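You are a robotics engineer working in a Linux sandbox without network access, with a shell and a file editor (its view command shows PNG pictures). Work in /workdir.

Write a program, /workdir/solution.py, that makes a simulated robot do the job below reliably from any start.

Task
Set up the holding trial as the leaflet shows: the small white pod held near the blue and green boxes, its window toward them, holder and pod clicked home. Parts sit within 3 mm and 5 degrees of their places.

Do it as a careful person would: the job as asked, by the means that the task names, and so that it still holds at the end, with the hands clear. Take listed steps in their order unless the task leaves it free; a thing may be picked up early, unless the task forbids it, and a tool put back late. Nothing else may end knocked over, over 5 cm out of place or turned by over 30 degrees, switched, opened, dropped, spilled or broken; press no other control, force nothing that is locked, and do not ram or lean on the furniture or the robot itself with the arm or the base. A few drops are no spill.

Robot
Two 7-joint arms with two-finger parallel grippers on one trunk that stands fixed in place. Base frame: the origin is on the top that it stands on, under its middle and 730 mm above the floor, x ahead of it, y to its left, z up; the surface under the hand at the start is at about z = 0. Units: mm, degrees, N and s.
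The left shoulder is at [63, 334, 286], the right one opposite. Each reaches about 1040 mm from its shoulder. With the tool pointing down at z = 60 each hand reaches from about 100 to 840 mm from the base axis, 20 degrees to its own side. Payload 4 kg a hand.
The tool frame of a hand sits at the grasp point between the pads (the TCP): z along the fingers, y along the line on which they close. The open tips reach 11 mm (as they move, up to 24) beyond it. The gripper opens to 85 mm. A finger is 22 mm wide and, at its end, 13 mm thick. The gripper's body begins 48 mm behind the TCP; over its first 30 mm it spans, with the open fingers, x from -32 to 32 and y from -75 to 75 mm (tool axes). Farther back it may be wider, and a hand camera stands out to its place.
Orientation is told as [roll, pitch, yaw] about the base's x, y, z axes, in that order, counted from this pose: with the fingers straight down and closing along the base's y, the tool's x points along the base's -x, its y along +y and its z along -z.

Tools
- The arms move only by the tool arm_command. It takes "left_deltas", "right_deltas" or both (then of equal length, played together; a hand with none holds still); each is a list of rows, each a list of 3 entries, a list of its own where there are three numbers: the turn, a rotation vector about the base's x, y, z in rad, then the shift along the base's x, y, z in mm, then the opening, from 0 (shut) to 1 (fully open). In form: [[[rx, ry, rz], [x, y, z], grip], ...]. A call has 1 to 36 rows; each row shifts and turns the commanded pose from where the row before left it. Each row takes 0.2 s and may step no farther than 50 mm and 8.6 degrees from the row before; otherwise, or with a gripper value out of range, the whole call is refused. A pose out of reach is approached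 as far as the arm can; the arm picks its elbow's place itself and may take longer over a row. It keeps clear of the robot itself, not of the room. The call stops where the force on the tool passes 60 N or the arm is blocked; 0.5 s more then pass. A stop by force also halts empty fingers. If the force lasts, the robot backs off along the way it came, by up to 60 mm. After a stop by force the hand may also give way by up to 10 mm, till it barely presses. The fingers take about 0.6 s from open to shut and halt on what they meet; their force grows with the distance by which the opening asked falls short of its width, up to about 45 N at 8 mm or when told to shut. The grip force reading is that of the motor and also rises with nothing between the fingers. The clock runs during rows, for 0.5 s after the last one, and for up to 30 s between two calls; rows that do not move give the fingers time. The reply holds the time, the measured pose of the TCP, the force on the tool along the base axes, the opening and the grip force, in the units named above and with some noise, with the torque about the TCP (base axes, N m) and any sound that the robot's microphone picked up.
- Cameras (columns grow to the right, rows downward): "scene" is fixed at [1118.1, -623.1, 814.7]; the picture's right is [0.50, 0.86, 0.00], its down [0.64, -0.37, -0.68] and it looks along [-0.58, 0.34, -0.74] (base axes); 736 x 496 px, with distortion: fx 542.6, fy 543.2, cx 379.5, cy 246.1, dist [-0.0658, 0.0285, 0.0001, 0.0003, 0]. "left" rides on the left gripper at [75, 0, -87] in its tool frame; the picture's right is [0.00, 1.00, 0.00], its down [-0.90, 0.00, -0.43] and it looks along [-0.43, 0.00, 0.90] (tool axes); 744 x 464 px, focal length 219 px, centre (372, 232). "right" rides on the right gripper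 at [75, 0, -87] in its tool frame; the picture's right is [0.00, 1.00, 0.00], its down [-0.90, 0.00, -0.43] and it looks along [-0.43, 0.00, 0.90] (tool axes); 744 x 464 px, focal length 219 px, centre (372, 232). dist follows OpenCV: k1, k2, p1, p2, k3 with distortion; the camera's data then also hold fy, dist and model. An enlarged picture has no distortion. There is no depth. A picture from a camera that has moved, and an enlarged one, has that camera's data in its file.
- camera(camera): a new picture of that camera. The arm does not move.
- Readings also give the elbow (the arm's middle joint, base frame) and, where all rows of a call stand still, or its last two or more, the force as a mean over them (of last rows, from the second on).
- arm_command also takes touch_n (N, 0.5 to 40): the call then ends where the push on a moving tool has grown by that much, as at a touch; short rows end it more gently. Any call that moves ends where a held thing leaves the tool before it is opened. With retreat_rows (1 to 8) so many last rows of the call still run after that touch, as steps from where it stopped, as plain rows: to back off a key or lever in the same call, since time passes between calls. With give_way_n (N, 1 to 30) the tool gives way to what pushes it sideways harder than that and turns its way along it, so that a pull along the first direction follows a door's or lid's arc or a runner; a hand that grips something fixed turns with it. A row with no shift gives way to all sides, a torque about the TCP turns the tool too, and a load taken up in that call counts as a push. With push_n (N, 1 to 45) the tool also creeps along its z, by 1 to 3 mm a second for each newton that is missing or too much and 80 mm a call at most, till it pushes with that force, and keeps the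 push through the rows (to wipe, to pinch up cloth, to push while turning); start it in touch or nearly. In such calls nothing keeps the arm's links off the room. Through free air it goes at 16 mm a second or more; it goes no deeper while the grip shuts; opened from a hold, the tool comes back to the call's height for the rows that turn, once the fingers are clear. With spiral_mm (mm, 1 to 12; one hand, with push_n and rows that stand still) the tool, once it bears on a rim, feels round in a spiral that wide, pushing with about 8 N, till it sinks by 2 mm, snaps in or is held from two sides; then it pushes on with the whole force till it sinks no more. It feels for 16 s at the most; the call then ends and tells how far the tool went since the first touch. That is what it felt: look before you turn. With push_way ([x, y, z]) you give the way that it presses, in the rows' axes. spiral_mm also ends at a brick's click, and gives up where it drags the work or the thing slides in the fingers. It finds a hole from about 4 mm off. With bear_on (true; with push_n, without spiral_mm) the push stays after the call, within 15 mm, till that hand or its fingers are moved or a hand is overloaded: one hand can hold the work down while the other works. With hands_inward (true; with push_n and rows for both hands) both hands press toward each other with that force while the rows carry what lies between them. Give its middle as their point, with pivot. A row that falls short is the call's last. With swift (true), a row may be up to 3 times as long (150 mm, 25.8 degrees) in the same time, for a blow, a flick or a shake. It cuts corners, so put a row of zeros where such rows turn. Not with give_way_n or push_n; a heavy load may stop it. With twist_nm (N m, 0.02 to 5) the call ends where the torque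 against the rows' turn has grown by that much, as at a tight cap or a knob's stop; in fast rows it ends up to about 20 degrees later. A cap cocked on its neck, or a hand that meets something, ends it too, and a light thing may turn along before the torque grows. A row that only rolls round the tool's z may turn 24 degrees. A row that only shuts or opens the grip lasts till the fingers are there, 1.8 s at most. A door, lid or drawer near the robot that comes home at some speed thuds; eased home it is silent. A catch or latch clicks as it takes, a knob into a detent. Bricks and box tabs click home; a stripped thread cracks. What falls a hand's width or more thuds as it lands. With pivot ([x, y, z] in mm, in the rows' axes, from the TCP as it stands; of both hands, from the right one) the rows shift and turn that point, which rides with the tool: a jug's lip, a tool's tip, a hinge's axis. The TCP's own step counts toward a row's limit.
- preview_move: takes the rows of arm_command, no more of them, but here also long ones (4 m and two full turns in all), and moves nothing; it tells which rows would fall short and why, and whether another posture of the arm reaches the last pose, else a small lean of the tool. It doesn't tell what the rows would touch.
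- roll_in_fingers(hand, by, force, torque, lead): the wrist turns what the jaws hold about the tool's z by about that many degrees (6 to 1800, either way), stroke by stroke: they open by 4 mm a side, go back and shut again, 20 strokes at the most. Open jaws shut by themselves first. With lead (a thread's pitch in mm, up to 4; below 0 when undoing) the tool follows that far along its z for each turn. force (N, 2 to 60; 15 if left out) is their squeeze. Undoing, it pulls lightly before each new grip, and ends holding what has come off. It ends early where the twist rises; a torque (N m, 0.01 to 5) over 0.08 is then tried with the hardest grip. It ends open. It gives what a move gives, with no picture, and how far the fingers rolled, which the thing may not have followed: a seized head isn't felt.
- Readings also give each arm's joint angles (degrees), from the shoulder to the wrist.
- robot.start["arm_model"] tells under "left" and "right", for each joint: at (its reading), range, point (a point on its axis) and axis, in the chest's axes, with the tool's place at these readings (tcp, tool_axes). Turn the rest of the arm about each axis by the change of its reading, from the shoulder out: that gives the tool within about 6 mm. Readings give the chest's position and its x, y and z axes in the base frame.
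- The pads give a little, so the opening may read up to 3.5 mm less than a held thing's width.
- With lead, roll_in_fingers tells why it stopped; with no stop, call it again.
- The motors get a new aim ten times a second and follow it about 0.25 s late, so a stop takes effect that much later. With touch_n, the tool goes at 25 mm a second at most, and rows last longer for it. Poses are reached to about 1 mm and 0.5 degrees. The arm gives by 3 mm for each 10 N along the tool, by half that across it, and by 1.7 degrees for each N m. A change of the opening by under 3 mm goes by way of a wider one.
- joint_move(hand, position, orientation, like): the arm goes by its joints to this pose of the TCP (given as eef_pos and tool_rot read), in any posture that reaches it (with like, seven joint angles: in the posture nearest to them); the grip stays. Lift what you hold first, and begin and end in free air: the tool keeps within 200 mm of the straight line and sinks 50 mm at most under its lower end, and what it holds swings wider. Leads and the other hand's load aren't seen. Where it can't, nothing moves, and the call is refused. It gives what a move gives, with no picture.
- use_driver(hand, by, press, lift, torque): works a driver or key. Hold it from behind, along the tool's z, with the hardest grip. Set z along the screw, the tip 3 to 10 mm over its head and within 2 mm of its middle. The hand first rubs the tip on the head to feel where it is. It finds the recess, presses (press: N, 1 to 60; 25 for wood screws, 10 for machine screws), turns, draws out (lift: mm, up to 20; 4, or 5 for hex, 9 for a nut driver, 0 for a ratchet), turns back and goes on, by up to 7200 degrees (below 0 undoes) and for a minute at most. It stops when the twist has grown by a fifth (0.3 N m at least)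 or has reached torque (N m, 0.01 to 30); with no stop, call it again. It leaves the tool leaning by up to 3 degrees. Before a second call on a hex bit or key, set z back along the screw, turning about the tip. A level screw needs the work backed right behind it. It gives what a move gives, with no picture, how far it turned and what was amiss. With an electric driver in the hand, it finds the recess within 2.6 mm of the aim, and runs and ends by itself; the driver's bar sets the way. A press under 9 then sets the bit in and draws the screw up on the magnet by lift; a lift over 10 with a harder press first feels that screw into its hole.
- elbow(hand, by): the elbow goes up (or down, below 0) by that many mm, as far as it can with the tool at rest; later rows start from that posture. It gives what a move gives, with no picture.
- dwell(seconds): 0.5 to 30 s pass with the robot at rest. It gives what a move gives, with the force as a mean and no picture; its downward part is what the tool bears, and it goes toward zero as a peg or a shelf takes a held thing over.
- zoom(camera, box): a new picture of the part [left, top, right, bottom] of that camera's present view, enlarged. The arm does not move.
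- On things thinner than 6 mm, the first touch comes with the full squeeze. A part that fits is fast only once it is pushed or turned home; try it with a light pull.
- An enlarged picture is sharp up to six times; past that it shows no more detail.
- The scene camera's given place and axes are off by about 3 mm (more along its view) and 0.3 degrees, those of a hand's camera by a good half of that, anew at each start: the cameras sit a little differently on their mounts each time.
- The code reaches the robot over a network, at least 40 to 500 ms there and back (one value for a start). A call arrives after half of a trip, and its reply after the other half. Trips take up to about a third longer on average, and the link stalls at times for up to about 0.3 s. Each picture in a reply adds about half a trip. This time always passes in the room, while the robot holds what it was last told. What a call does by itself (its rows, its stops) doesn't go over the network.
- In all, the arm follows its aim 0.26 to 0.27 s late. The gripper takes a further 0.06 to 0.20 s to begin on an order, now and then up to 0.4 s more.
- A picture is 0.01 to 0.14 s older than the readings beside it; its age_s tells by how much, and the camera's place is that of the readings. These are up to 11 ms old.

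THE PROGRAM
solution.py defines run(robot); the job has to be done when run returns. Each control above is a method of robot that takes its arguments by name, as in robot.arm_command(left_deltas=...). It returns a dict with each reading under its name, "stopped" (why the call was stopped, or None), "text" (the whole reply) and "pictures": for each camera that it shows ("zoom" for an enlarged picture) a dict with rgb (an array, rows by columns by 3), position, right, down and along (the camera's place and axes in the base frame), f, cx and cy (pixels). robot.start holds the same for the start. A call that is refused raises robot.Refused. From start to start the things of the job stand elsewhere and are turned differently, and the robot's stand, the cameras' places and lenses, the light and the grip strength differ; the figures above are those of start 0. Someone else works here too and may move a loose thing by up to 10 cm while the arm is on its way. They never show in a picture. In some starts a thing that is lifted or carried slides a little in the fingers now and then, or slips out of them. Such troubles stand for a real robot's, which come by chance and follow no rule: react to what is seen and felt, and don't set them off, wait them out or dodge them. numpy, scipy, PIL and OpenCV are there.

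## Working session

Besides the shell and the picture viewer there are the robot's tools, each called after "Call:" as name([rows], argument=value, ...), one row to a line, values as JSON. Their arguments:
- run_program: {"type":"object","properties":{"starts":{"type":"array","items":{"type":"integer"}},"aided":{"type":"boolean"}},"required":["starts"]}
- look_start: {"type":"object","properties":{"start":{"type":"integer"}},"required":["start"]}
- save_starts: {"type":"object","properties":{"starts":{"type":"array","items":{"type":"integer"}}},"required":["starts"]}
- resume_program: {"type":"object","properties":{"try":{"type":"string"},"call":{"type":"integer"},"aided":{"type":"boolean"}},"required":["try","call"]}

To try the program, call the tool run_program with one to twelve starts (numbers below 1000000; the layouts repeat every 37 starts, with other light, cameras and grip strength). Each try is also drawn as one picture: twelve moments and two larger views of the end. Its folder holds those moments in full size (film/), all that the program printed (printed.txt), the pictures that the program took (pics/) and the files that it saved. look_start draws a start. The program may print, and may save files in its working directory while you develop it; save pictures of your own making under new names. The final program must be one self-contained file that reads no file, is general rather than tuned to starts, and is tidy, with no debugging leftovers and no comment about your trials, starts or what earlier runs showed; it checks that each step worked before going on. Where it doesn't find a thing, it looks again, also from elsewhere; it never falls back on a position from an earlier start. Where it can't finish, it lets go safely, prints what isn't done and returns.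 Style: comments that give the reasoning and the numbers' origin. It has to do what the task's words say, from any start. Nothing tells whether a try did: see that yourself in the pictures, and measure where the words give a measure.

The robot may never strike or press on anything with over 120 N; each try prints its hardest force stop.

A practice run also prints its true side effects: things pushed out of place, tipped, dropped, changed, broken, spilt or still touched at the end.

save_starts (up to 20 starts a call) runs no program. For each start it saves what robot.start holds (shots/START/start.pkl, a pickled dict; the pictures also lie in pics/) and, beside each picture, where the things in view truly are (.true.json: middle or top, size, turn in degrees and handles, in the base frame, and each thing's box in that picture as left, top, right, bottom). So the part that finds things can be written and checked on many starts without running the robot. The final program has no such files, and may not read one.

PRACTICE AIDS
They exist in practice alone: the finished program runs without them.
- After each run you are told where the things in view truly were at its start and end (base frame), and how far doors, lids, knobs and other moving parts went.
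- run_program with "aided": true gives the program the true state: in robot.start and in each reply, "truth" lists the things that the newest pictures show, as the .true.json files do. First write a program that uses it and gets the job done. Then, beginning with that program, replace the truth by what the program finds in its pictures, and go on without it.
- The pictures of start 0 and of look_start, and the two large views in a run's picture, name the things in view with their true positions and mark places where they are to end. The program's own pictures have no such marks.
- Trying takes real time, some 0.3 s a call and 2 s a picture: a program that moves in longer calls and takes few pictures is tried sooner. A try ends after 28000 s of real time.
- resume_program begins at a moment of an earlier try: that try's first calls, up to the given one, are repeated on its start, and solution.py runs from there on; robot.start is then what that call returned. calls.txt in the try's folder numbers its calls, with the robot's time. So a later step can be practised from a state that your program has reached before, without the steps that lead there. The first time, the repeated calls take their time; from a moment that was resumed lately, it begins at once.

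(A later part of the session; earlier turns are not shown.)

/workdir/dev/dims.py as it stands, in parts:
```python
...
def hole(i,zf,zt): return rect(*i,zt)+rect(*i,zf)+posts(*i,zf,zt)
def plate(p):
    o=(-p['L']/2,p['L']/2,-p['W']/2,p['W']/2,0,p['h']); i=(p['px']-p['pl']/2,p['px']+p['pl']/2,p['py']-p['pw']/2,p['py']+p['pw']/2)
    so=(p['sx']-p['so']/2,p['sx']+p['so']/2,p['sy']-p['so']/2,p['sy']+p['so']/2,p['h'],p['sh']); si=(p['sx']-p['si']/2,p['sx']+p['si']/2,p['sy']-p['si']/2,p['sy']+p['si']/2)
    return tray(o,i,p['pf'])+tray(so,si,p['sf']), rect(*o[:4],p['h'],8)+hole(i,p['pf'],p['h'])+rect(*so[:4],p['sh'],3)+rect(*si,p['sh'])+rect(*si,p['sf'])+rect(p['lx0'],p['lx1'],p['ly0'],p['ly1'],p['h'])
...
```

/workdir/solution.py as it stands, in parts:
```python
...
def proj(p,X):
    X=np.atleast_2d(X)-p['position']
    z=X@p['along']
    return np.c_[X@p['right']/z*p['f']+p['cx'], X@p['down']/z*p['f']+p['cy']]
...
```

View /workdir/v.png

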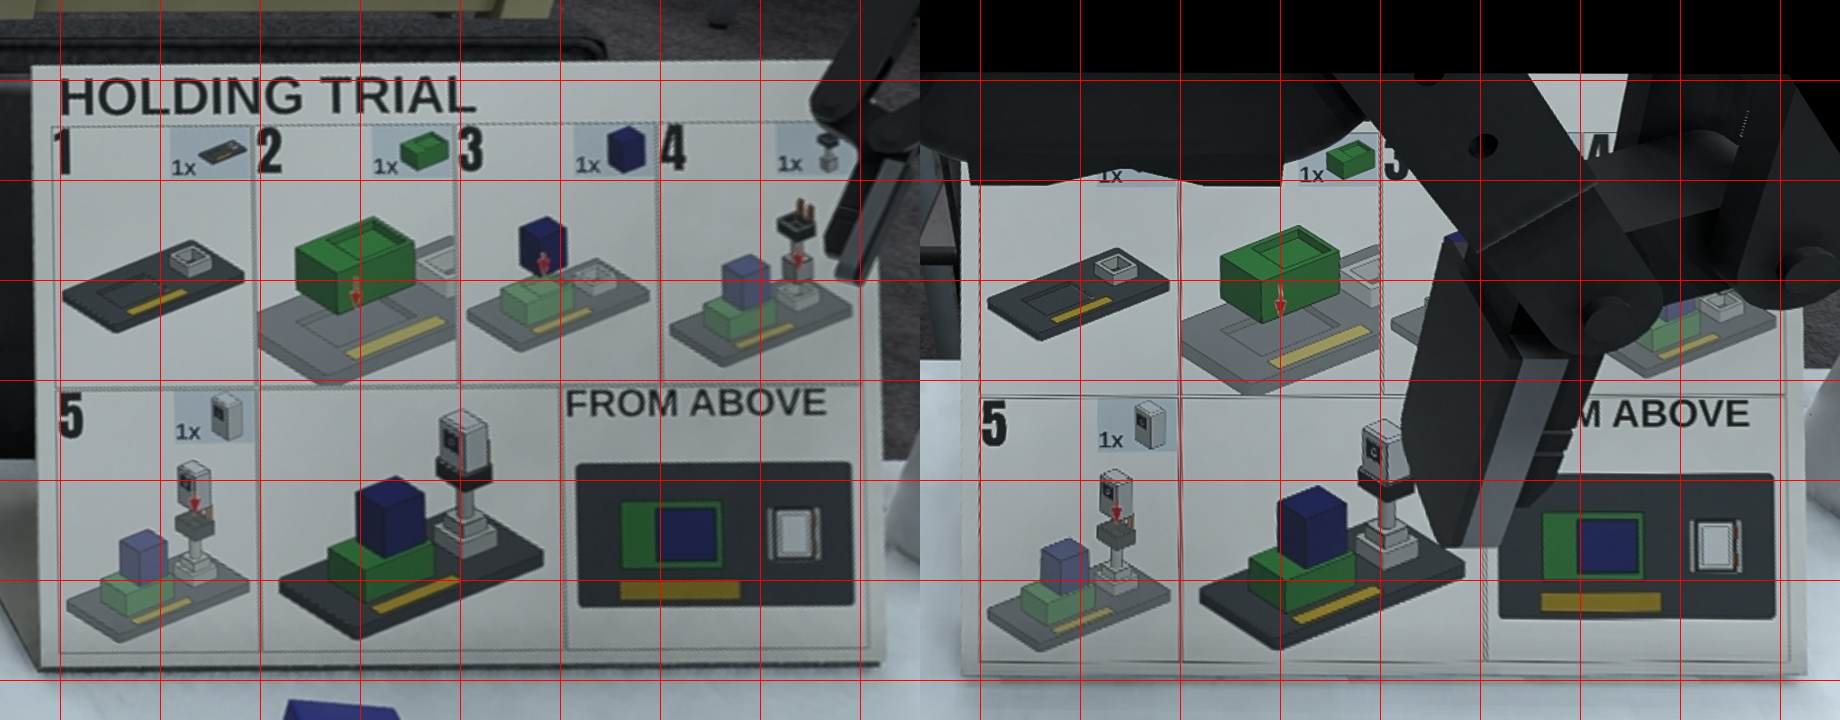

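```bash
cd /workdir; mkdir -p src
cat > build.sh <<'E'
#!/bin/bash
cd /workdir
python3 - "$@" <<'P'
import glob,sys
parts=[open(f).read().strip('\n') for f in sorted(glob.glob('src/*.py'))+sys.argv[1:]]
open('solution.py','w').write('\n\n\n'.join(parts)+'\n')
P
python3 -m py_compile solution.py && wc -l solution.py
E
chmod +x build.sh
cat > src/10_geometry.py <<'E'
"""Set up the holding trial as its leaflet shows.

The green box goes into the plate's pocket, the blue box into the green one's, the holder
into the plate's socket and the pod into the holder's cup. All four end up turned like the
plate, so that the pod's window faces the boxes.

The right arm does the work. Things are found by fitting their known edges and colours to
pictures. Each part is looked at before it is gripped, in the hand and after it is let go;
a part that lies, or is out of easy reach, is first set down upright on a free spot.

Units are mm, degrees, N and s. A pose is a 4 x 4 matrix in the base frame.
"""
import itertools

import cv2
import numpy as np
from scipy import ndimage
from scipy.spatial.transform import Rotation

X, Y, Z = np.eye(3)


class Setback(Exception):
    """A step did not work out; the caller looks again and tries anew."""


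# ---------------------------------------------------------------------------- geometry

def unit(v):
    return v / (np.linalg.norm(v, axis=-1, keepdims=True) + 1e-12)


def turn(axis, degrees):
    """Rotation matrix, or a stack of them for several angles."""
    return Rotation.from_rotvec(np.multiply.outer(np.radians(degrees), axis)).as_matrix()


def frame(rotation=np.eye(3), place=(0, 0, 0)):
    """Pose, or a stack of poses, from rotations and places."""
    rotation, place = np.asarray(rotation, float), np.asarray(place, float)
    pose = np.zeros(np.broadcast_shapes(rotation.shape[:-2], place.shape[:-1]) + (4, 4))
    pose[..., :3, :3], pose[..., :3, 3], pose[..., 3, 3] = rotation, place, 1
    return pose


def inverse(pose):
    return np.linalg.inv(pose)


def moved(pose, shift):
    """The pose shifted along the base's axes."""
    return frame(place=shift) @ pose


def apply(pose, points):
    points = np.asarray(points, float)
    if points.ndim == 1:
        return pose[..., :3, :3] @ points + pose[..., :3, 3]
    return points @ np.swapaxes(pose[..., :3, :3], -1, -2) + pose[..., None, :3, 3]


def twisted(vector, about=(0, 0, 0)):
    """The small motion (rotation vector in rad, then shift) about a point, as a pose."""
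    rotation = Rotation.from_rotvec(vector[..., :3]).as_matrix()
    return frame(rotation, vector[..., 3:] + about - rotation @ np.asarray(about, float))


def turn_between(start, end):
    """Rotation vector (rad, base axes) that turns one pose into the other."""
    change = end[..., :3, :3] @ np.swapaxes(start[..., :3, :3], -1, -2)
    return Rotation.from_matrix(change).as_rotvec()


def angle_between(start, end):
    return np.degrees(np.linalg.norm(turn_between(start, end), axis=-1))


def box(x, y, z):
    """A box as its lowest and highest corner; a single number is a half width."""
    return np.array([(-s, s) if np.isscalar(s) else sorted(s) for s in (x, y, z)], float).T


def corners(solid):
    return np.array(list(itertools.product(*solid.T)))


def pierced(points, eye, boxes):
    """Whether the sight line from each point to the eye passes through one of the boxes."""
    points = np.asarray(points, np.float32)
    way = (eye - points).astype(np.float32)
    way[np.abs(way) < 1e-6] = 1e-6
    hit = np.zeros(points.shape[:-1], bool)
    for low, high in np.asarray(boxes, np.float32):
        # Boxes are shrunk by more than an edge's rounding, so they don't hide their own edges.
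        a, b = (low + 0.45 - points) / way, (high - 0.45 - points) / way
        near, far = np.minimum(a, b), np.maximum(a, b)
        enter = np.maximum(np.maximum(near[..., 0], near[..., 1]), near[..., 2])
        leave = np.minimum(np.minimum(far[..., 0], far[..., 1]), far[..., 2])
        hit |= (leave > enter) & (leave > 0) & (enter < 1)
    return hit


def gap(poses, boxes, other_pose, other_boxes):
    """Least gap between two sets of boxes, for each pose of the first; below 0 if they overlap.

    By the separating axis theorem: it is the widest gap along the 15 axes of a pair.
    """
    own = (inverse(other_pose) @ poses).astype(np.float32)
    sides = np.swapaxes(own[:, :3, :3], 1, 2)
    fixed = np.broadcast_to(np.eye(3, dtype=np.float32), sides.shape)
    crossed = np.cross(sides[:, :, None], fixed[:, None]).reshape(-1, 9, 3)
    crossed[np.linalg.norm(crossed, axis=2) < 1e-3] = Z
    axes = np.concatenate([sides, fixed, unit(crossed)], axis=1)

    def spans(directions, solids):
        middle, half = solids.mean(1), (solids[:, 1] - solids[:, 0]) / 2
        return directions @ middle.T.astype(np.float32), abs(directions) @ half.T.astype(np.float32)

    middle, half = spans(axes @ own[:, :3, :3], boxes)
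    other_middle, other_half = spans(axes, other_boxes)
    middle = middle + axes @ own[:, :3, 3:]
    apart = abs(middle[..., None] - other_middle[:, :, None]) - half[..., None]
    return (apart - other_half[:, :, None]).max(1).min((1, 2))
E
cat > src/20_shapes.py <<'E'
# ------------------------------------------------------------------------------ shapes
# Sizes are measured from enlarged pictures. Each part's frame has its origin in the middle
# of its underside, z up, and x toward the socket's end of the plate when it is in place.

ROUNDING = 0.3  # Edges are rounded by about 1 mm, so they show 0.3 mm inside the sharp box.


def outline(solid, axis, side, skip=0.0):
    """The four edges of one face of a box, each shortened by skip at both ends."""
    a, b = [k for k in range(3) if k != axis]
    edges = []
    for along, across in ((a, b), (b, a)):
        for end in (0, 1):
            edge = solid.copy()
            edge[:, axis], edge[:, across] = solid[side, axis], solid[end, across]
            edge[:, along] += (skip, -skip)
            edges.append(edge)
    return edges


def posts(solid):
    """The four upright edges of a box."""
    return list(corners(solid).reshape(4, 2, 3))


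def cage(solid, inset=ROUNDING):
    """All twelve edges of a box."""
    solid = solid + [[inset], [-inset]]
    return outline(solid, 2, 0) + outline(solid, 2, 1) + posts(solid)


def hollowed(solid, hole):
    """The floor and the four walls that a hole from above leaves of a box."""
    pieces = []
    for axis, side in ((2, 0), (0, 0), (0, 1), (1, 0), (1, 1)):
        piece = solid.copy()
        piece[1 - side, axis] = hole[side, axis]
        pieces.append(piece)
    return pieces


def speckles(solid, colour):
    """Four spots of a colour on each face of a box."""
    middle, half = solid.mean(0), (solid[1] - solid[0]) / 2
    return [(middle + half * np.roll((side, a, b), axis), colour)
            for axis in range(3) for side in (-1, 1) for a in (-0.6, 0.6) for b in (-0.6, 0.6)]


def along_edges(edges, spacing):
    """Points on the edges, clear of the corners, and the edges' directions there."""
    points, ways = [], []
    for start, end in np.array(edges, float):
        count = max(1, round(np.linalg.norm(end - start) / spacing))
        shares = 0.08 + 0.84 * (np.arange(count) + 0.5) / count
        points += [start + (end - start) * share for share in shares]
        ways += [unit(end - start)] * count
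    return np.array(points), np.array(ways)


UPRIGHT = [np.eye(3)]
LYING = [turn(axis, angle) for axis in (X, Y) for angle in (90, -90)]
ANY_FACE = UPRIGHT + LYING + [turn(X, 180)]
HALF_TURNS = [np.eye(3), turn(Z, 180), turn(X, 180), turn(Y, 180)]


class Shape:
    """What a thing looks like, and the room it takes.

    boxes: its solid. edges: the lines it shows. spots: points with their colour.
    key: the colour that gives it away and the point where that is. rests: how it can lie.
    alike: turns about its middle after which it looks similar. same: those that change nothing.
    grips: the axes along which the fingers may close, each with the box that they then hold.
    """

    def __init__(self, name, boxes, edges, spots, key, rests=UPRIGHT, alike=UPRIGHT,
                 same=UPRIGHT, grips=()):
        self.name, self.boxes, self.rests, self.grips = name, np.array(boxes), rests, grips
        self.key_colour, self.key_point = key[0], np.array(key[1], float)
        self.bounds = np.array([self.boxes[:, 0].min(0), self.boxes[:, 1].max(0)])
        self.middle = self.bounds.mean(0)
        self.radius = np.linalg.norm(self.bounds[1] - self.middle)
        self.alike, self.same = (np.array([frame(r, self.middle - r @ self.middle) for r in turns])
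                                 for turns in (alike, same))
        self.sparse = along_edges(edges, self.radius / 5)
        self.dense = along_edges(edges, min(self.radius / 25, 6))
        self.spots = np.array([point for point, _ in spots], float)
        self.spot_colours = np.array([colour for _, colour in spots])

    def resting(self, rotations, floor=0.0):
        """Poses with these rotations, the middle over the origin, the lowest corner on a floor."""
        points = np.concatenate([corners(solid) for solid in self.boxes])
        places = -rotations @ self.middle
        places[..., 2] = floor - (rotations[..., 2, :] @ points.T).min(-1)
        return frame(rotations, places)

    def error(self, pose, goal):
        """Distance and angle from a pose to the nearest one that counts as the goal."""
        distance = np.linalg.norm(apply(pose, self.middle) - apply(goal, self.middle))
        return distance, angle_between(pose, goal @ self.same).min()


def plate_shape():
    slab, pocket = box(115, 60, (0, 15.5)), box((-78.6, 6.6), 28.6, (8, 15.5))
    collar, socket = box((44, 88), 22, (15.5, 34)), box((50.5, 81.5), 15.5, (16, 34))
    label = box((-80, 20), (-54, -38), (15.5, 15.5))
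    rim = collar + [[ROUNDING], [-ROUNDING]]
    edges = (outline(slab, 2, 1, skip=8) + outline(pocket, 2, 1) + outline(rim, 2, 1, skip=2)
             + outline(socket, 2, 1) + outline(label, 2, 1))
    spots = [((x, y, 16), "yellow") for x in (-76, -55, -30, -5, 16) for y in (-52, -40)]
    spots += [((x, y, 16), "dark") for x in (-100, 30, 102) for y in (-45, 0, 45)]
    return Shape("plate", hollowed(slab, pocket) + hollowed(collar, socket), edges, spots,
                 key=("yellow", (-30, -46, 16)))


def green_shape():
    body, pocket = box(42, 28, (0, 42)), box((-13.6, 37.6), 22.6, (34, 42))
    return Shape("green box", hollowed(body, pocket), cage(body) + cage(pocket, 0),
                 speckles(body, "green"), key=("green", (0, 0, 21)), rests=ANY_FACE,
                 alike=HALF_TURNS, grips=[(1, body), (2, box((-42, -10), 28, (0, 42)))])


def blue_shape():
    body = box(25, 22, (0, 62))
    return Shape("blue box", [body], cage(body), speckles(body, "blue"),
                 key=("blue", (0, 0, 31)), rests=UPRIGHT + LYING[::2], same=HALF_TURNS,
                 grips=[(0, body), (1, body), (2, body)])


def holder_shape():
    foot, stem = box(15, 15, (0, 32)), box(6.5, 6.5, (32, 71))
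    cup, well = box(17.5, 22.5, (71, 90)), box(14.4, 19.4, (76, 90))
    tabs = [box((14.4, 18.4), (6 * side, 16 * side), (90, 113)) for side in (1, -1)]
    edges = cage(foot) + cage(cup) + outline(well, 2, 1)
    spots = speckles(cup, "black")
    for tab in tabs:
        shank = tab - [[0, 0, 0], [0, 0, 6]]  # The last 6 mm taper to an edge at the back.
        edges += posts(shank) + outline(tab, 0, 1)[1:2]
        spots += speckles(shank, "orange")[:8]
    return Shape("holder", [foot, stem] + hollowed(cup, well) + tabs, edges, spots,
                 key=("orange", (16, 0, 101)), rests=UPRIGHT + LYING, alike=HALF_TURNS[:2],
                 grips=[(0, cup), (1, cup)])


def pod_shape():
    body, top = box(14, 19, (0, 57)), box(11.3, 16.3, (57, 60))
    window = box((-14, -14), 12, (31.5, 50))
    spots = [(point, "white") for point, _ in speckles(body, "white")
             if point[0] > -14 or point[2] < 28]
    spots += [((-14, y, z), "black") for y in (-8, 8) for z in (35, 41, 47)]
    spots += [((x, y, 60), "white") for x in (-7, 7) for y in (-10, 10)]
    edges = cage(body) + outline(top, 2, 1) + outline(window, 0, 0)
    return Shape("pod", [body, top], edges, spots, key=("pale corner", (0, 0, 30)),
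                 rests=ANY_FACE, alike=HALF_TURNS, grips=[(0, body), (1, body)])


def leaflet_shape():
    """A board that leans back at 60 degrees; x runs along its foot and y up its face."""
    board, top_view = box(210, (3, 303), (-4, 0)), box((58, 196), (31, 103), (0, 0))
    rules = [((-202, y, 0), (202, y, 0)) for y in (142, 274)]
    rules += [((x, low, 0), (x, high, 0)) for x, low, high in
              ((-100, 9, 274), (52, 9, 142), (0, 142, 274), (100, 142, 274))]
    drawn = {"green": [(-62, 205), (-38, 208), (-46, 48), (89, 67), (-15, 260)],
             "blue": [(114, 67), (-34, 78), (42, 217), (83, 260)],
             "dark": [(68, 67), (142, 85), (185, 42), (-172, 186), (-72, 36)],
             "white": [(-175, 105), (-70, 115), (125, 19), (120, 290), (-165, 228), (20, 25)]}
    spots = [((x, y, 0), colour) for colour, places in drawn.items() for x, y in places]
    return Shape("leaflet", [board], outline(board, 2, 1) + outline(top_view, 2, 1) + rules,
                 spots, key=("green", (-50, 205, 0)), rests=[turn(X, 60)])


PLATE, LEAFLET = plate_shape(), leaflet_shape()
GREEN, BLUE, HOLDER, POD = green_shape(), blue_shape(), holder_shape(), pod_shape()

# The leaflet's steps in their order. For each part: what it goes into, the place of its
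# origin there, and the depth of that hole.
SEATS = {GREEN: (PLATE, (-36, 0, 8), 8), BLUE: (GREEN, (12, 0, 34), 8),
         HOLDER: (PLATE, (66, 0, 16), 18), POD: (HOLDER, (0, 0, 76), 14)}
PARTS = list(SEATS)

WIDEST = 85.0


def finger_reach(width):
    """How far the tips stand beyond the TCP; the fingers swing forward as they shut."""
    return 24 - 13 * (width / WIDEST) ** 3


def gripper_boxes(width):
    """The gripper in its tool frame, measured from pictures of it. The pads come first."""
    half, tip = width / 2, finger_reach(width)
    fingers = [(11, half, half + 13, tip - 38, tip),  # pad
               (15, half, half + 33, tip - 60, tip - 38),  # knuckle
               (18, max(half - 18, 0), half + 10, -80, tip - 52),  # inner link
               (14, 55, 75, -105, -37)]  # outer link
    boxes = [box(x, (side * y0, side * y1), (z0, z1))
             for x, y0, y1, z0, z1 in fingers for side in (1, -1)]
    return np.array(boxes + [box(22, 42, (-105, -48)),  # palm
                             box(46, 46, (-310, -105)),  # body and wrist
                             box((-53, -30), 18, (-122, -84)),  # box opposite the camera
                             box((40, 83), 46, (-166, -137)),  # bracket over the camera
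                             box((40, 99), 17, (-124, -85))])  # camera
E
cat > src/30_vision.py <<'E'
# ------------------------------------------------------------------------------ vision

# The hand camera in the tool frame (x right, y down, z along its view) and its whole picture.
CAMERA = frame(np.array([[0, 1, 0], [-0.9027, 0, -0.4302], [-0.4302, 0, 0.9027]]).T, (75, 0, -87))
FAINT = 0.06  # Contrast (log of brightness, over three channels) of an edge that half counts.
RANDOM = np.random.default_rng(0)


def camera_pose(picture):
    axes = np.array([picture["right"], picture["down"], picture["along"]], float).T
    return frame(Rotation.from_matrix(axes).as_matrix(), picture["position"])


def white_of(rgb):
    """The table's colour: the bright end of the pixels that are close to grey."""
    pixels = rgb.reshape(-1, 3).astype(float)
    pixels = pixels[pixels.max(1) < 1.45 * pixels.min(1)]
    light = pixels.sum(1)
    return np.median(pixels[light >= np.percentile(light, 75)], axis=0)


def ramp(value, low, high):
    return np.clip((value - low) / (high - low), 0, 1)


class View:
    """A picture with its camera's pose. blinds: (pose, boxes) of the robot's parts in view."""

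    def __init__(self, picture, camera, white, blinds=()):
        self.camera, self.white, self.blinds = camera, white, list(blinds)
        self.f, self.centre = picture["f"], np.array([picture["cx"], picture["cy"]])
        self.rgb = np.ascontiguousarray(picture["rgb"])
        if "dist" in picture:
            lens = np.array([[self.f, 0, picture["cx"]], [0, self.f, picture["cy"]], [0, 0, 1]])
            self.rgb = cv2.undistort(self.rgb, lens, np.array(picture["dist"], float))
        self.size = np.array(self.rgb.shape[1::-1])
        # In the logarithm a step counts by its ratio, in shade as in light.
        self.log = cv2.GaussianBlur(np.log(self.rgb.astype(np.float32) + 15), (0, 0), 0.7)
        self.maps = {}

    @property
    def eye(self):
        return self.camera[:3, 3]

    def local(self, points):
        return (points - self.eye) @ self.camera[:3, :3]

    def project(self, points):
        local = self.local(points)
        return local[..., :2] / np.maximum(local[..., 2:], 1e-3) * self.f + self.centre

    def scale(self, points):
        """Pixels to a millimetre at these points."""
        return self.f / np.maximum(self.local(points)[..., 2], 30)

    def sees(self, points, others):
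        """Whether the points are in the picture and not behind the robot or the other things."""
        pixels = self.project(points)
        seen = ((pixels > 2) & (pixels < self.size - 2)).all(-1)
        for pose, boxes in self.blinds + others:
            back = inverse(pose)
            ends, eye = apply(back, points[seen]), apply(back, self.eye)
            behind = pierced(ends, eye, [(boxes[:, 0].min(0), boxes[:, 1].max(0))])
            behind[behind] = pierced(ends[behind], eye, boxes)
            seen[seen] = ~behind
        return seen

    def sees_on(self, shape, poses, points, others):
        """The same for points of a thing at each of its poses, where it may hide them itself."""
        eyes = apply(inverse(poses), self.eye)[..., None, :]
        points = np.broadcast_to(points, poses.shape[:-2] + points.shape)
        return self.sees(apply(poses, points), others) & ~pierced(points, eyes, shape.boxes)

    def lookup(self, image, points, shifts=np.zeros((1, 3))):
        """The map's values at the points (all but the last axis), for each shift of them."""
        local = self.local(points).astype(np.float32)
        shifts = (shifts @ self.camera[:3, :3]).astype(np.float32)
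        x, y, z = (local[..., k, None] + shifts[:, k] for k in range(3))
        z = np.float32(self.f) / np.maximum(z, 1)
        u = np.clip(x * z + np.float32(self.centre[0]), 0, self.size[0] - 1).astype(np.int32)
        v = np.clip(y * z + np.float32(self.centre[1]), 0, self.size[1] - 1).astype(np.int32)
        return image.ravel().take(v * np.int32(self.size[0]) + u)

    def directions(self, blur):
        """Edges as complex numbers: size up to 1 by contrast, angle twice that of their normal.

        Doubling the angle makes an edge the same whichever of its sides is the brighter.
        """
        step = max(0, round(2 * np.log2(blur / 0.7)))
        if step not in self.maps:
            blur = 0.7 * 2 ** (step / 2)
            smooth = cv2.GaussianBlur(self.log, (0, 0), blur * 0.7)
            dv, du = np.gradient(smooth * np.float32(2.5 * blur), axis=(0, 1))
            slope = du + 1j * dv
            field = (slope ** 2).sum(2) / ((abs(slope) ** 2).sum(2) + FAINT ** 2)
            self.maps[step] = field.astype(np.complex64)
        return self.maps[step]

    def colour(self, name):
        """How well each pixel shows the colour (0 to 1), with the table's colour as white."""
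        if name not in self.maps:
            smooth = cv2.GaussianBlur(self.rgb.astype(np.float32), (0, 0), 0.8)
            r, g, b = np.moveaxis(smooth / self.white + 0.04, 2, 0)
            light = (r + g + b) / 3
            tint = np.maximum(np.maximum(r, g), b) / np.minimum(np.minimum(r, g), b)
            grey = ramp(tint, 1.6, 1.3)
            rules = {"green": lambda: ramp(g / np.maximum(r, b), 1.15, 1.35),
                     "blue": lambda: ramp(b / np.maximum(r, g), 1.25, 1.5),
                     "orange": lambda: ramp(r / np.maximum(g, b), 1.25, 1.55),
                     "yellow": lambda: ramp(np.minimum(r, g) / b, 1.3, 1.7) * ramp(r / g, 1.7, 1.4),
                     "black": lambda: ramp(light, 0.55, 0.35),
                     "dark": lambda: ramp(light, 0.8, 0.62) * grey,
                     "white": lambda: ramp(light, 0.4, 0.58) * grey,
                     "pale corner": self.pale_corners}
            self.maps[name] = rules[name]().astype(np.float32)
        return self.maps[name]

    def pale_corners(self):
        """Marks a white thing on the white table: light, with edges of several directions."""
        span = 14 * self.scale(self.eye * (1, 1, 0) + self.camera[:3, 2] * (1, 1, 0))
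        field = self.directions(1.0)
        strength = ndimage.gaussian_filter(abs(field), span)
        one_way = abs(ndimage.gaussian_filter(field, span))
        white = ndimage.gaussian_filter(self.colour("white"), span)
        return ramp(strength - one_way, 0.03, 0.4) * ramp(white, 0.45, 0.75)

    def normals(self, points, ways):
        """Unit normals in the picture of edges through these points."""
        along = unit(self.project(points + 0.1 * ways) - self.project(points))
        return along[..., ::-1] * (-1, 1)

    def nearest_edges(self, points, ways, reach):
        """Seeks an edge across each given one, within reach (mm).

        Returns how far off it lies (mm), the way (base axes) in which the point must move
        to get there, and a weight by the contrast found.
        """
        pixels, normal = self.project(points), self.normals(points, ways)
        scale = self.scale(points)
        span = max(2, int(np.ceil(reach * np.median(scale))))
        steps = np.arange(-span - 2, span + 3)
        profile = 0
        for aside in (-1.5, 0, 1.5):
            line = pixels + aside * normal[:, ::-1] * (-1, 1) - 0.5
            at = (line[:, None] + normal[:, None] * steps[:, None]).astype(np.float32)
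            profile += cv2.remap(self.log, at, None, cv2.INTER_LINEAR,
                                 borderMode=cv2.BORDER_REPLICATE) / 3
        slope = np.linalg.norm(profile[:, 2:] - profile[:, :-2], axis=2)
        before, here, after = slope[:, :-2], slope[:, 1:-1], slope[:, 2:]
        steps = steps[2:-2]
        # A faint edge close by beats a strong one at the end of the reach.
        worth = here / (here + 2 * FAINT) * np.exp(-(steps / span) ** 2)
        worth *= (here >= before) & (here >= after)
        pick = np.arange(len(points)), worth.argmax(1)
        bend = np.minimum(before[pick] - 2 * here[pick] + after[pick], -1e-6)
        offset = steps[pick[1]] + np.clip((before[pick] - after[pick]) / (2 * bend), -0.5, 0.5)
        weight = (worth[pick] > 0) * here[pick] ** 2 / (here[pick] ** 2 + FAINT ** 2)
        depthward = -(normal * (pixels - self.centre)).sum(1) / self.f
        return offset / scale, np.c_[normal, depthward] @ self.camera[:3, :3].T, weight


def rate(shape, poses, views, others, blur, shifts=np.zeros((1, 3)), dense=False):
    """How well the views show the thing (0 to 1) at each pose and each shift of it.

    This is the share of its visible edges that are there within about blur (mm), times
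    the share of its spots that have their colour.
    """
    points, ways = shape.dense if dense else shape.sparse
    edges, colours = np.zeros((2, len(poses), len(shifts)))
    # These first counts hold down a pose at which next to nothing could be seen.
    edge_count = np.full(len(poses), 0.06 * len(points))
    colour_count = np.full(len(poses), 0.5)
    placed, spots = apply(poses, points), apply(poses, shape.spots)
    placed_ways = ways @ np.swapaxes(poses[:, :3, :3], 1, 2)
    for view in views:
        seen = view.sees_on(shape, poses, points, others)
        if not seen.any():
            continue
        field = view.directions(blur * np.median(view.scale(placed[seen])))
        normal = view.normals(placed[seen], placed_ways[seen]) @ (1, -1j)
        found = view.lookup(field, placed[seen], shifts)
        found = (found * (normal[:, None] ** 2).astype(np.complex64)).real
        ends = np.cumsum(seen.sum(1))
        sums = np.vstack([np.zeros(len(shifts)), np.cumsum(np.maximum(found, -0.2), axis=0)])
        edges += sums[ends] - sums[ends - seen.sum(1)]
        edge_count += seen.sum(1)
        seen = view.sees_on(shape, poses, shape.spots, others)
        colour_count += seen.sum(1)
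        for name in set(shape.spot_colours):
            own = shape.spot_colours == name
            found = view.lookup(view.colour(name), spots[:, own], shifts)
            colours += (found * seen[:, own, None]).sum(1)
    return edges / edge_count[:, None] * colours / colour_count[:, None]


def judge(shape, pose, views, others):
    return rate(shape, pose[None], views, others, 0.45, dense=True)[0, 0]


def refine(shape, pose, views, others, reaches, leeway=(20, 20, 20, 20, 20, 20), mount=False):
    """Fits the pose to the nearest edges by least squares, with a reach that narrows.

    leeway: how far (degrees about, then mm along the thing's own axes) the given pose is
    likely off. With mount, the camera's place on the hand is fitted too; the views are
    corrected and the correction is returned with the pose.
    """
    start, change = pose, np.zeros(12)
    spread = np.r_[np.radians(leeway[:3]), leeway[3:], np.radians([0.2] * 3), [1.5] * 3]
    cameras, free = [view.camera for view in views], 12 if mount else 6
    for reach in reaches:
        slopes, offsets, weights = [], [], []
        for view in views:
            seen = view.sees_on(shape, pose, shape.dense[0], others)
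            if seen.sum() < 5:
                continue
            own, ways = shape.dense[0][seen], shape.dense[1][seen]
            points = apply(pose, own)
            offset, way, weight = view.nearest_edges(points, ways @ pose[:3, :3].T, reach)
            by_thing, by_camera = way @ pose[:3, :3], -way @ view.camera[:3, :3]
            slopes.append(np.c_[np.cross(own - shape.middle, by_thing), by_thing,
                                np.cross(view.local(points), by_camera), by_camera])
            offsets.append(offset)
            # An edge is good to about 0.3 mm and half a pixel, and five neighbours err alike.
            weights.append(weight / (0.3 ** 2 + (0.5 / view.scale(points)) ** 2) / 5)
        if not slopes:
            break
        slope, offset, weight = (np.concatenate(v) for v in (slopes, offsets, weights))
        slope, prior, step = slope[:, :free], 1 / spread[:free] ** 2, np.zeros(free)
        for _ in range(4):
            trusted = slope.T * weight / (1 + ((offset - slope @ step) / (0.35 * reach)) ** 2)
            step = np.linalg.solve(trusted @ slope + np.diag(prior),
                                   trusted @ offset - prior * change[:free])
        change[:free] += step
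        pose = start @ twisted(change[:6], shape.middle)
        for view, camera in zip(views, cameras):
            view.camera = camera @ twisted(change[6:])
    return (pose, twisted(change[6:])) if mount else pose


def flat_grid(half_width, pitch):
    line = np.arange(-half_width, half_width + pitch / 2, pitch)
    return np.array([(x, y, 0) for x in line for y in line])


def sightings(shape, views, others, places, count):
    """Those of the places (on the table) over which the views agree on the key colour."""
    heights = {round(apply(pose, shape.key_point)[2], -1)
               for pose in shape.resting(np.array(shape.rests))}
    best = np.zeros(len(places))
    for height in heights | {height + 20 for height in heights}:  # It may lie on the plate.
        points, total, votes = places + height * Z, 0, 0
        for view in views:
            # The blur, 6 mm, covers the cameras' errors and peaks in the middle of a patch.
            blur = 6 * np.median(view.scale(points))
            image = cv2.GaussianBlur(view.colour(shape.key_colour), (0, 0), blur)
            seen = view.sees(points, others)
            total += seen * np.log(view.lookup(image, points)[:, 0] + 0.01)
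            votes += seen
        best = np.maximum(best, np.exp(total / np.maximum(votes, 1)) * np.minimum(votes / 2, 1) ** 2)
    found = []
    while len(found) < count and best.max() > 0.04:
        near = np.linalg.norm(places - places[best.argmax()], axis=1) < 32
        found.append(np.average(places[near], axis=0, weights=best[near] ** 2))
        best[near] = 0
    return found


def search(shape, views, others, keys, floors=(0,), keep=5):
    """Poses of the thing with its key point over one of the keys, as (score, pose), best first.

    Every way to rest is tried in a grid of places and headings. The best few are then
    tipped at random, since a thing may lean on another, and fitted to the edges.
    """
    pitch = 4 if shape.radius < 200 else 7
    headings = np.linspace(0, 360, int(6.3 * shape.radius / (2.2 * pitch)), endpoint=False)
    rotations = np.array([turn(Z, headings) @ rest for rest in shape.rests]).reshape(-1, 3, 3)
    grid, rough = flat_grid(5 * pitch, pitch), []
    for key, floor in itertools.product(keys, floors):
        poses = shape.resting(rotations, floor)
        poses = moved(poses, (key - apply(poses, shape.key_point)) * (1, 1, 0))
        scores = rate(shape, poses, views, others, 0.55 * pitch, grid)
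        rough += [(row.max(), moved(pose, grid[row.argmax()])) for row, pose in zip(scores, poses)]
    chosen = []
    for _, pose in sorted(rough, key=lambda entry: -entry[0]):
        if all(np.hypot(*shape.error(pose, other @ alike)) > 22
               for other in chosen for alike in shape.alike):
            chosen.append(pose)
            if len(chosen) == keep:
                break
    found = []
    for pose in chosen:
        if shape in PARTS:
            pose = jiggle(shape, pose, views, others, (8, 8, 5, 3, 3, 4))
            leeway = (10, 10, 10, 10, 10, 10)
        else:
            leeway = (1, 1, 1, 10, 10, 10) if shape is LEAFLET else (0.3, 0.3, 10, 10, 10, 1)
        pose = refine(shape, pose, views, others, np.array([1.2, 0.8, 0.5]) * pitch, leeway)
        for variant in pose @ shape.alike:
            variant = refine(shape, variant, views, others, (3, 2, 1.2, 0.8), leeway)
            found.append((judge(shape, variant, views, others), variant))
    return sorted(found, key=lambda entry: -entry[0])


def jiggle(shape, pose, views, others, spread, axes=np.eye(3)):
    """The best of random poses round this one, in rounds that narrow.

    spread: degrees about, then mm along the given axes.
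    """
    spread = np.r_[np.radians(spread[:3]), spread[3:]]
    for narrow, blur in ((1, 2.0), (0.6, 1.6), (0.35, 1.1)):
        changes = RANDOM.normal(size=(150, 6)) * spread * narrow
        changes[0] = 0
        changes = np.c_[changes[:, :3] @ axes.T, changes[:, 3:] @ axes.T]
        poses = twisted(changes, apply(pose, shape.middle)) @ pose
        shifts = np.vstack([np.zeros(3), RANDOM.normal(size=(24, 3)) * spread[3:] * narrow]) @ axes.T
        scores = rate(shape, poses, views, others, blur, shifts)
        best, shift = np.unravel_index(scores.argmax(), scores.shape)
        pose = moved(poses[best], shifts[shift])
    return pose
E
cat > src/40_kinematics.py <<'E'
# -------------------------------------------------------------------------- kinematics

DOWN = np.diag([-1.0, 1.0, -1.0])  # The tool's axes when all three angles read 0.

# Joints 4 and 6 keep off the stretched poses, where the arm can't follow a straight line.
# Joint 7 keeps off its stops, since near them the robot swings the elbow down sideways.
LOWEST = np.array([-120, -60, -170, 16, -150, 14, -158])
HIGHEST = np.array([120, 110, 170, 141, 150, 113, 158])


def tool_pose(reply, hand="right"):
    angles = Rotation.from_euler("xyz", reply[hand + "_tool_rot"], degrees=True)
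    return frame(angles.as_matrix() @ DOWN, reply[hand + "_eef_pos"])


class Kinematics:
    """The right arm's model. Postures are arrays of seven joint angles, in stacks."""

    def __init__(self, start):
        model = start["arm_model"]["right"]
        chest = frame(np.array(start["chest axes"]).T, start["chest position"])
        self.zero = np.array(model["at"])
        self.points = apply(chest, model["point"])
        self.axes = unit(np.array(model["axis"]) @ chest[:3, :3].T)
        self.tool = chest @ frame(np.array(model["tool_axes"]).T, model["tcp"])
        self.base = self.points[0] * (1, 1, 0)
        self.wrist_length = np.linalg.norm(self.tool[:3, 3] - self.points[5])

    def forward(self, postures):
        """The tool's poses, and the joints' places and axes."""
        chain, points, axes = np.eye(4), [], []
        for point, axis, angles in zip(self.points, self.axes, (postures - self.zero).T):
            rotation = turn(axis, angles)
            chain = chain @ frame(rotation, point - rotation @ point)
            points.append(apply(chain, point))
            axes.append(chain[..., :3, :3] @ axis)
        return chain @ self.tool, np.stack(points, -2), np.stack(axes, -2)

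    def solve(self, poses, seeds=None):
        """Postures with the elbow straight up (joint 3 at 0), and how far inside the limits.

        That margin is in degrees, and below 0 for a pose out of reach.
        """
        if seeds is None:
            wrist = apply(poses, -self.wrist_length * Z) - self.base
            seeds = np.tile([0.0, 35, 0, 85, 0, 60, 0], (len(poses), 1))
            seeds[:, 0] = np.degrees(np.arctan2(wrist[:, 1], wrist[:, 0]) * self.axes[0, 2])
            tools, _, axes = self.forward(seeds)
            seeds[:, 6] = np.degrees((turn_between(tools, poses) * axes[:, 6]).sum(1))
        postures, free = np.array(seeds, float), [0, 1, 3, 4, 5, 6]
        lever = 300.0  # mm that count like a radian: about the hand's length.
        for _ in range(16):
            tools, points, axes = self.forward(postures)
            error = np.c_[turn_between(tools, poses) * lever, poses[:, :3, 3] - tools[:, :3, 3]]
            swing = np.cross(axes, tools[:, None, :3, 3] - points)
            slopes = np.concatenate([axes * lever, swing], axis=2)[:, free]
            damped = slopes @ np.swapaxes(slopes, 1, 2) + 100 * np.eye(6)
            step = np.degrees(np.linalg.solve(damped, slopes @ error[..., None])[..., 0])
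            postures[:, free] += step / np.maximum(1, abs(step).max(1, keepdims=True) / 25)
            postures[:, 3] = np.maximum(postures[:, 3], 5)
        postures = (postures + 180) % 360 - 180
        margin = np.minimum(postures - LOWEST, HIGHEST - postures).min(1)
        return postures, np.where(np.linalg.norm(error, axis=1) < 1, margin, -99)
E
cat > dev/x4.py <<'E'
import pickle
def run(robot):
    K=Kinematics(robot.start); st=robot.start; shots=[]
    last=[st]
    def rows(poses,g=1):
        return [[turn_between(a,b).tolist(),(b[:3,3]-a[:3,3]).tolist(),g] for a,b in zip(poses[:-1],poses[1:])]
    p=tool_pose(st); l=tool_pose(st,'left')
    n=10
    r=robot.arm_command(right_deltas=[[[0,0,0],[0,0,(350-p[2,3])/n],1]]*n,left_deltas=[[[0,0,0],((np.array([420,300,340])-l[:3,3])/n).tolist(),1]]*n)
    cams=[]
    for b in (-30,5,45):
        Rz=turn(Z,b); cam=frame(Rz@np.array([[0,-1,0],[-1,0,0],[0,0,-1.]]).T,K.base+Rz@[420,0,465])
        cams.append(cam@inverse(CAMERA))
    q,m=K.solve(np.array(cams)); print(np.round(q),m)
    def shot(name):
        r=robot.dwell(seconds=0.5)
        print(name,r['t'],r['right_eef_pos'],r['right_tool_rot'],r['right_joint angles'],'FKerr',np.round(K.forward(np.array(r['right_joint angles']))[0][:3,3]-r['right_eef_pos'],1))
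        c=robot.camera(camera='right'); p=c['pictures']['right']; p.update(name=name,tool=tool_pose(r)); shots.append(p)
        truth.update({t['name']:t for t in c.get('truth',[])})
        return r
    truth={t['name']:t for t in st['truth']}
    T=cams[0]
    r=robot.joint_move(hand='right',position=T[:3,3].tolist(),orientation=Rotation.from_matrix(T[:3,:3]@DOWN).as_euler('xyz',degrees=True).tolist(),like=q[0].tolist())
    shot('s0')
    for i in (1,2):
        P=K.forward(np.linspace(q[i-1],q[i],10))[0]
        robot.arm_command(right_deltas=rows(P)); print('want',np.round(cams[i][:3,3],1)); shot(f's{i}')
    p=robot.camera(camera='scene')['pictures']['scene']; p.update(name='scene'); shots.append(p)
    pickle.dump(dict(shots=shots,truth=truth,start=st),open('survey.pkl','wb'))
E
./build.sh dev/x4.py; python3 - <<'E'
import pickle,time
exec(open('/workdir/solution.py').read())
st=pickle.load(open('/workdir/shots/0/start.pkl','rb')); K=Kinematics(st)
q=np.random.default_rng(0).uniform([-60,10,0,20,-70,20,-155],[90,70,0,135,70,110,155],(500,7)); T=K.forward(q)[0]; ok=T[:,2,2]<-0.4
t=time.time(); s,m=K.solve(T[ok]); print(time.time()-t,ok.sum(),(m>0).sum(),(abs(s-q[ok]).max(1)<1).sum())
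for s in (PLATE,LEAFLET,GREEN,BLUE,HOLDER,POD): print(s.name,len(s.sparse[0]),len(s.dense[0]),len(s.spots),s.radius)
E
```

```text
743 solution.py
0.13625264167785645 367 367 367
plate 56 276 19 130.82048769210425
leaflet 66 554 20 258.0775077375012
green box 108 520 24 54.67174773134658
blue box 68 340 24 45.4972526643093
holder 76 416 40 63.40900961219943
pod 88 444 32 38.17066936798463
```

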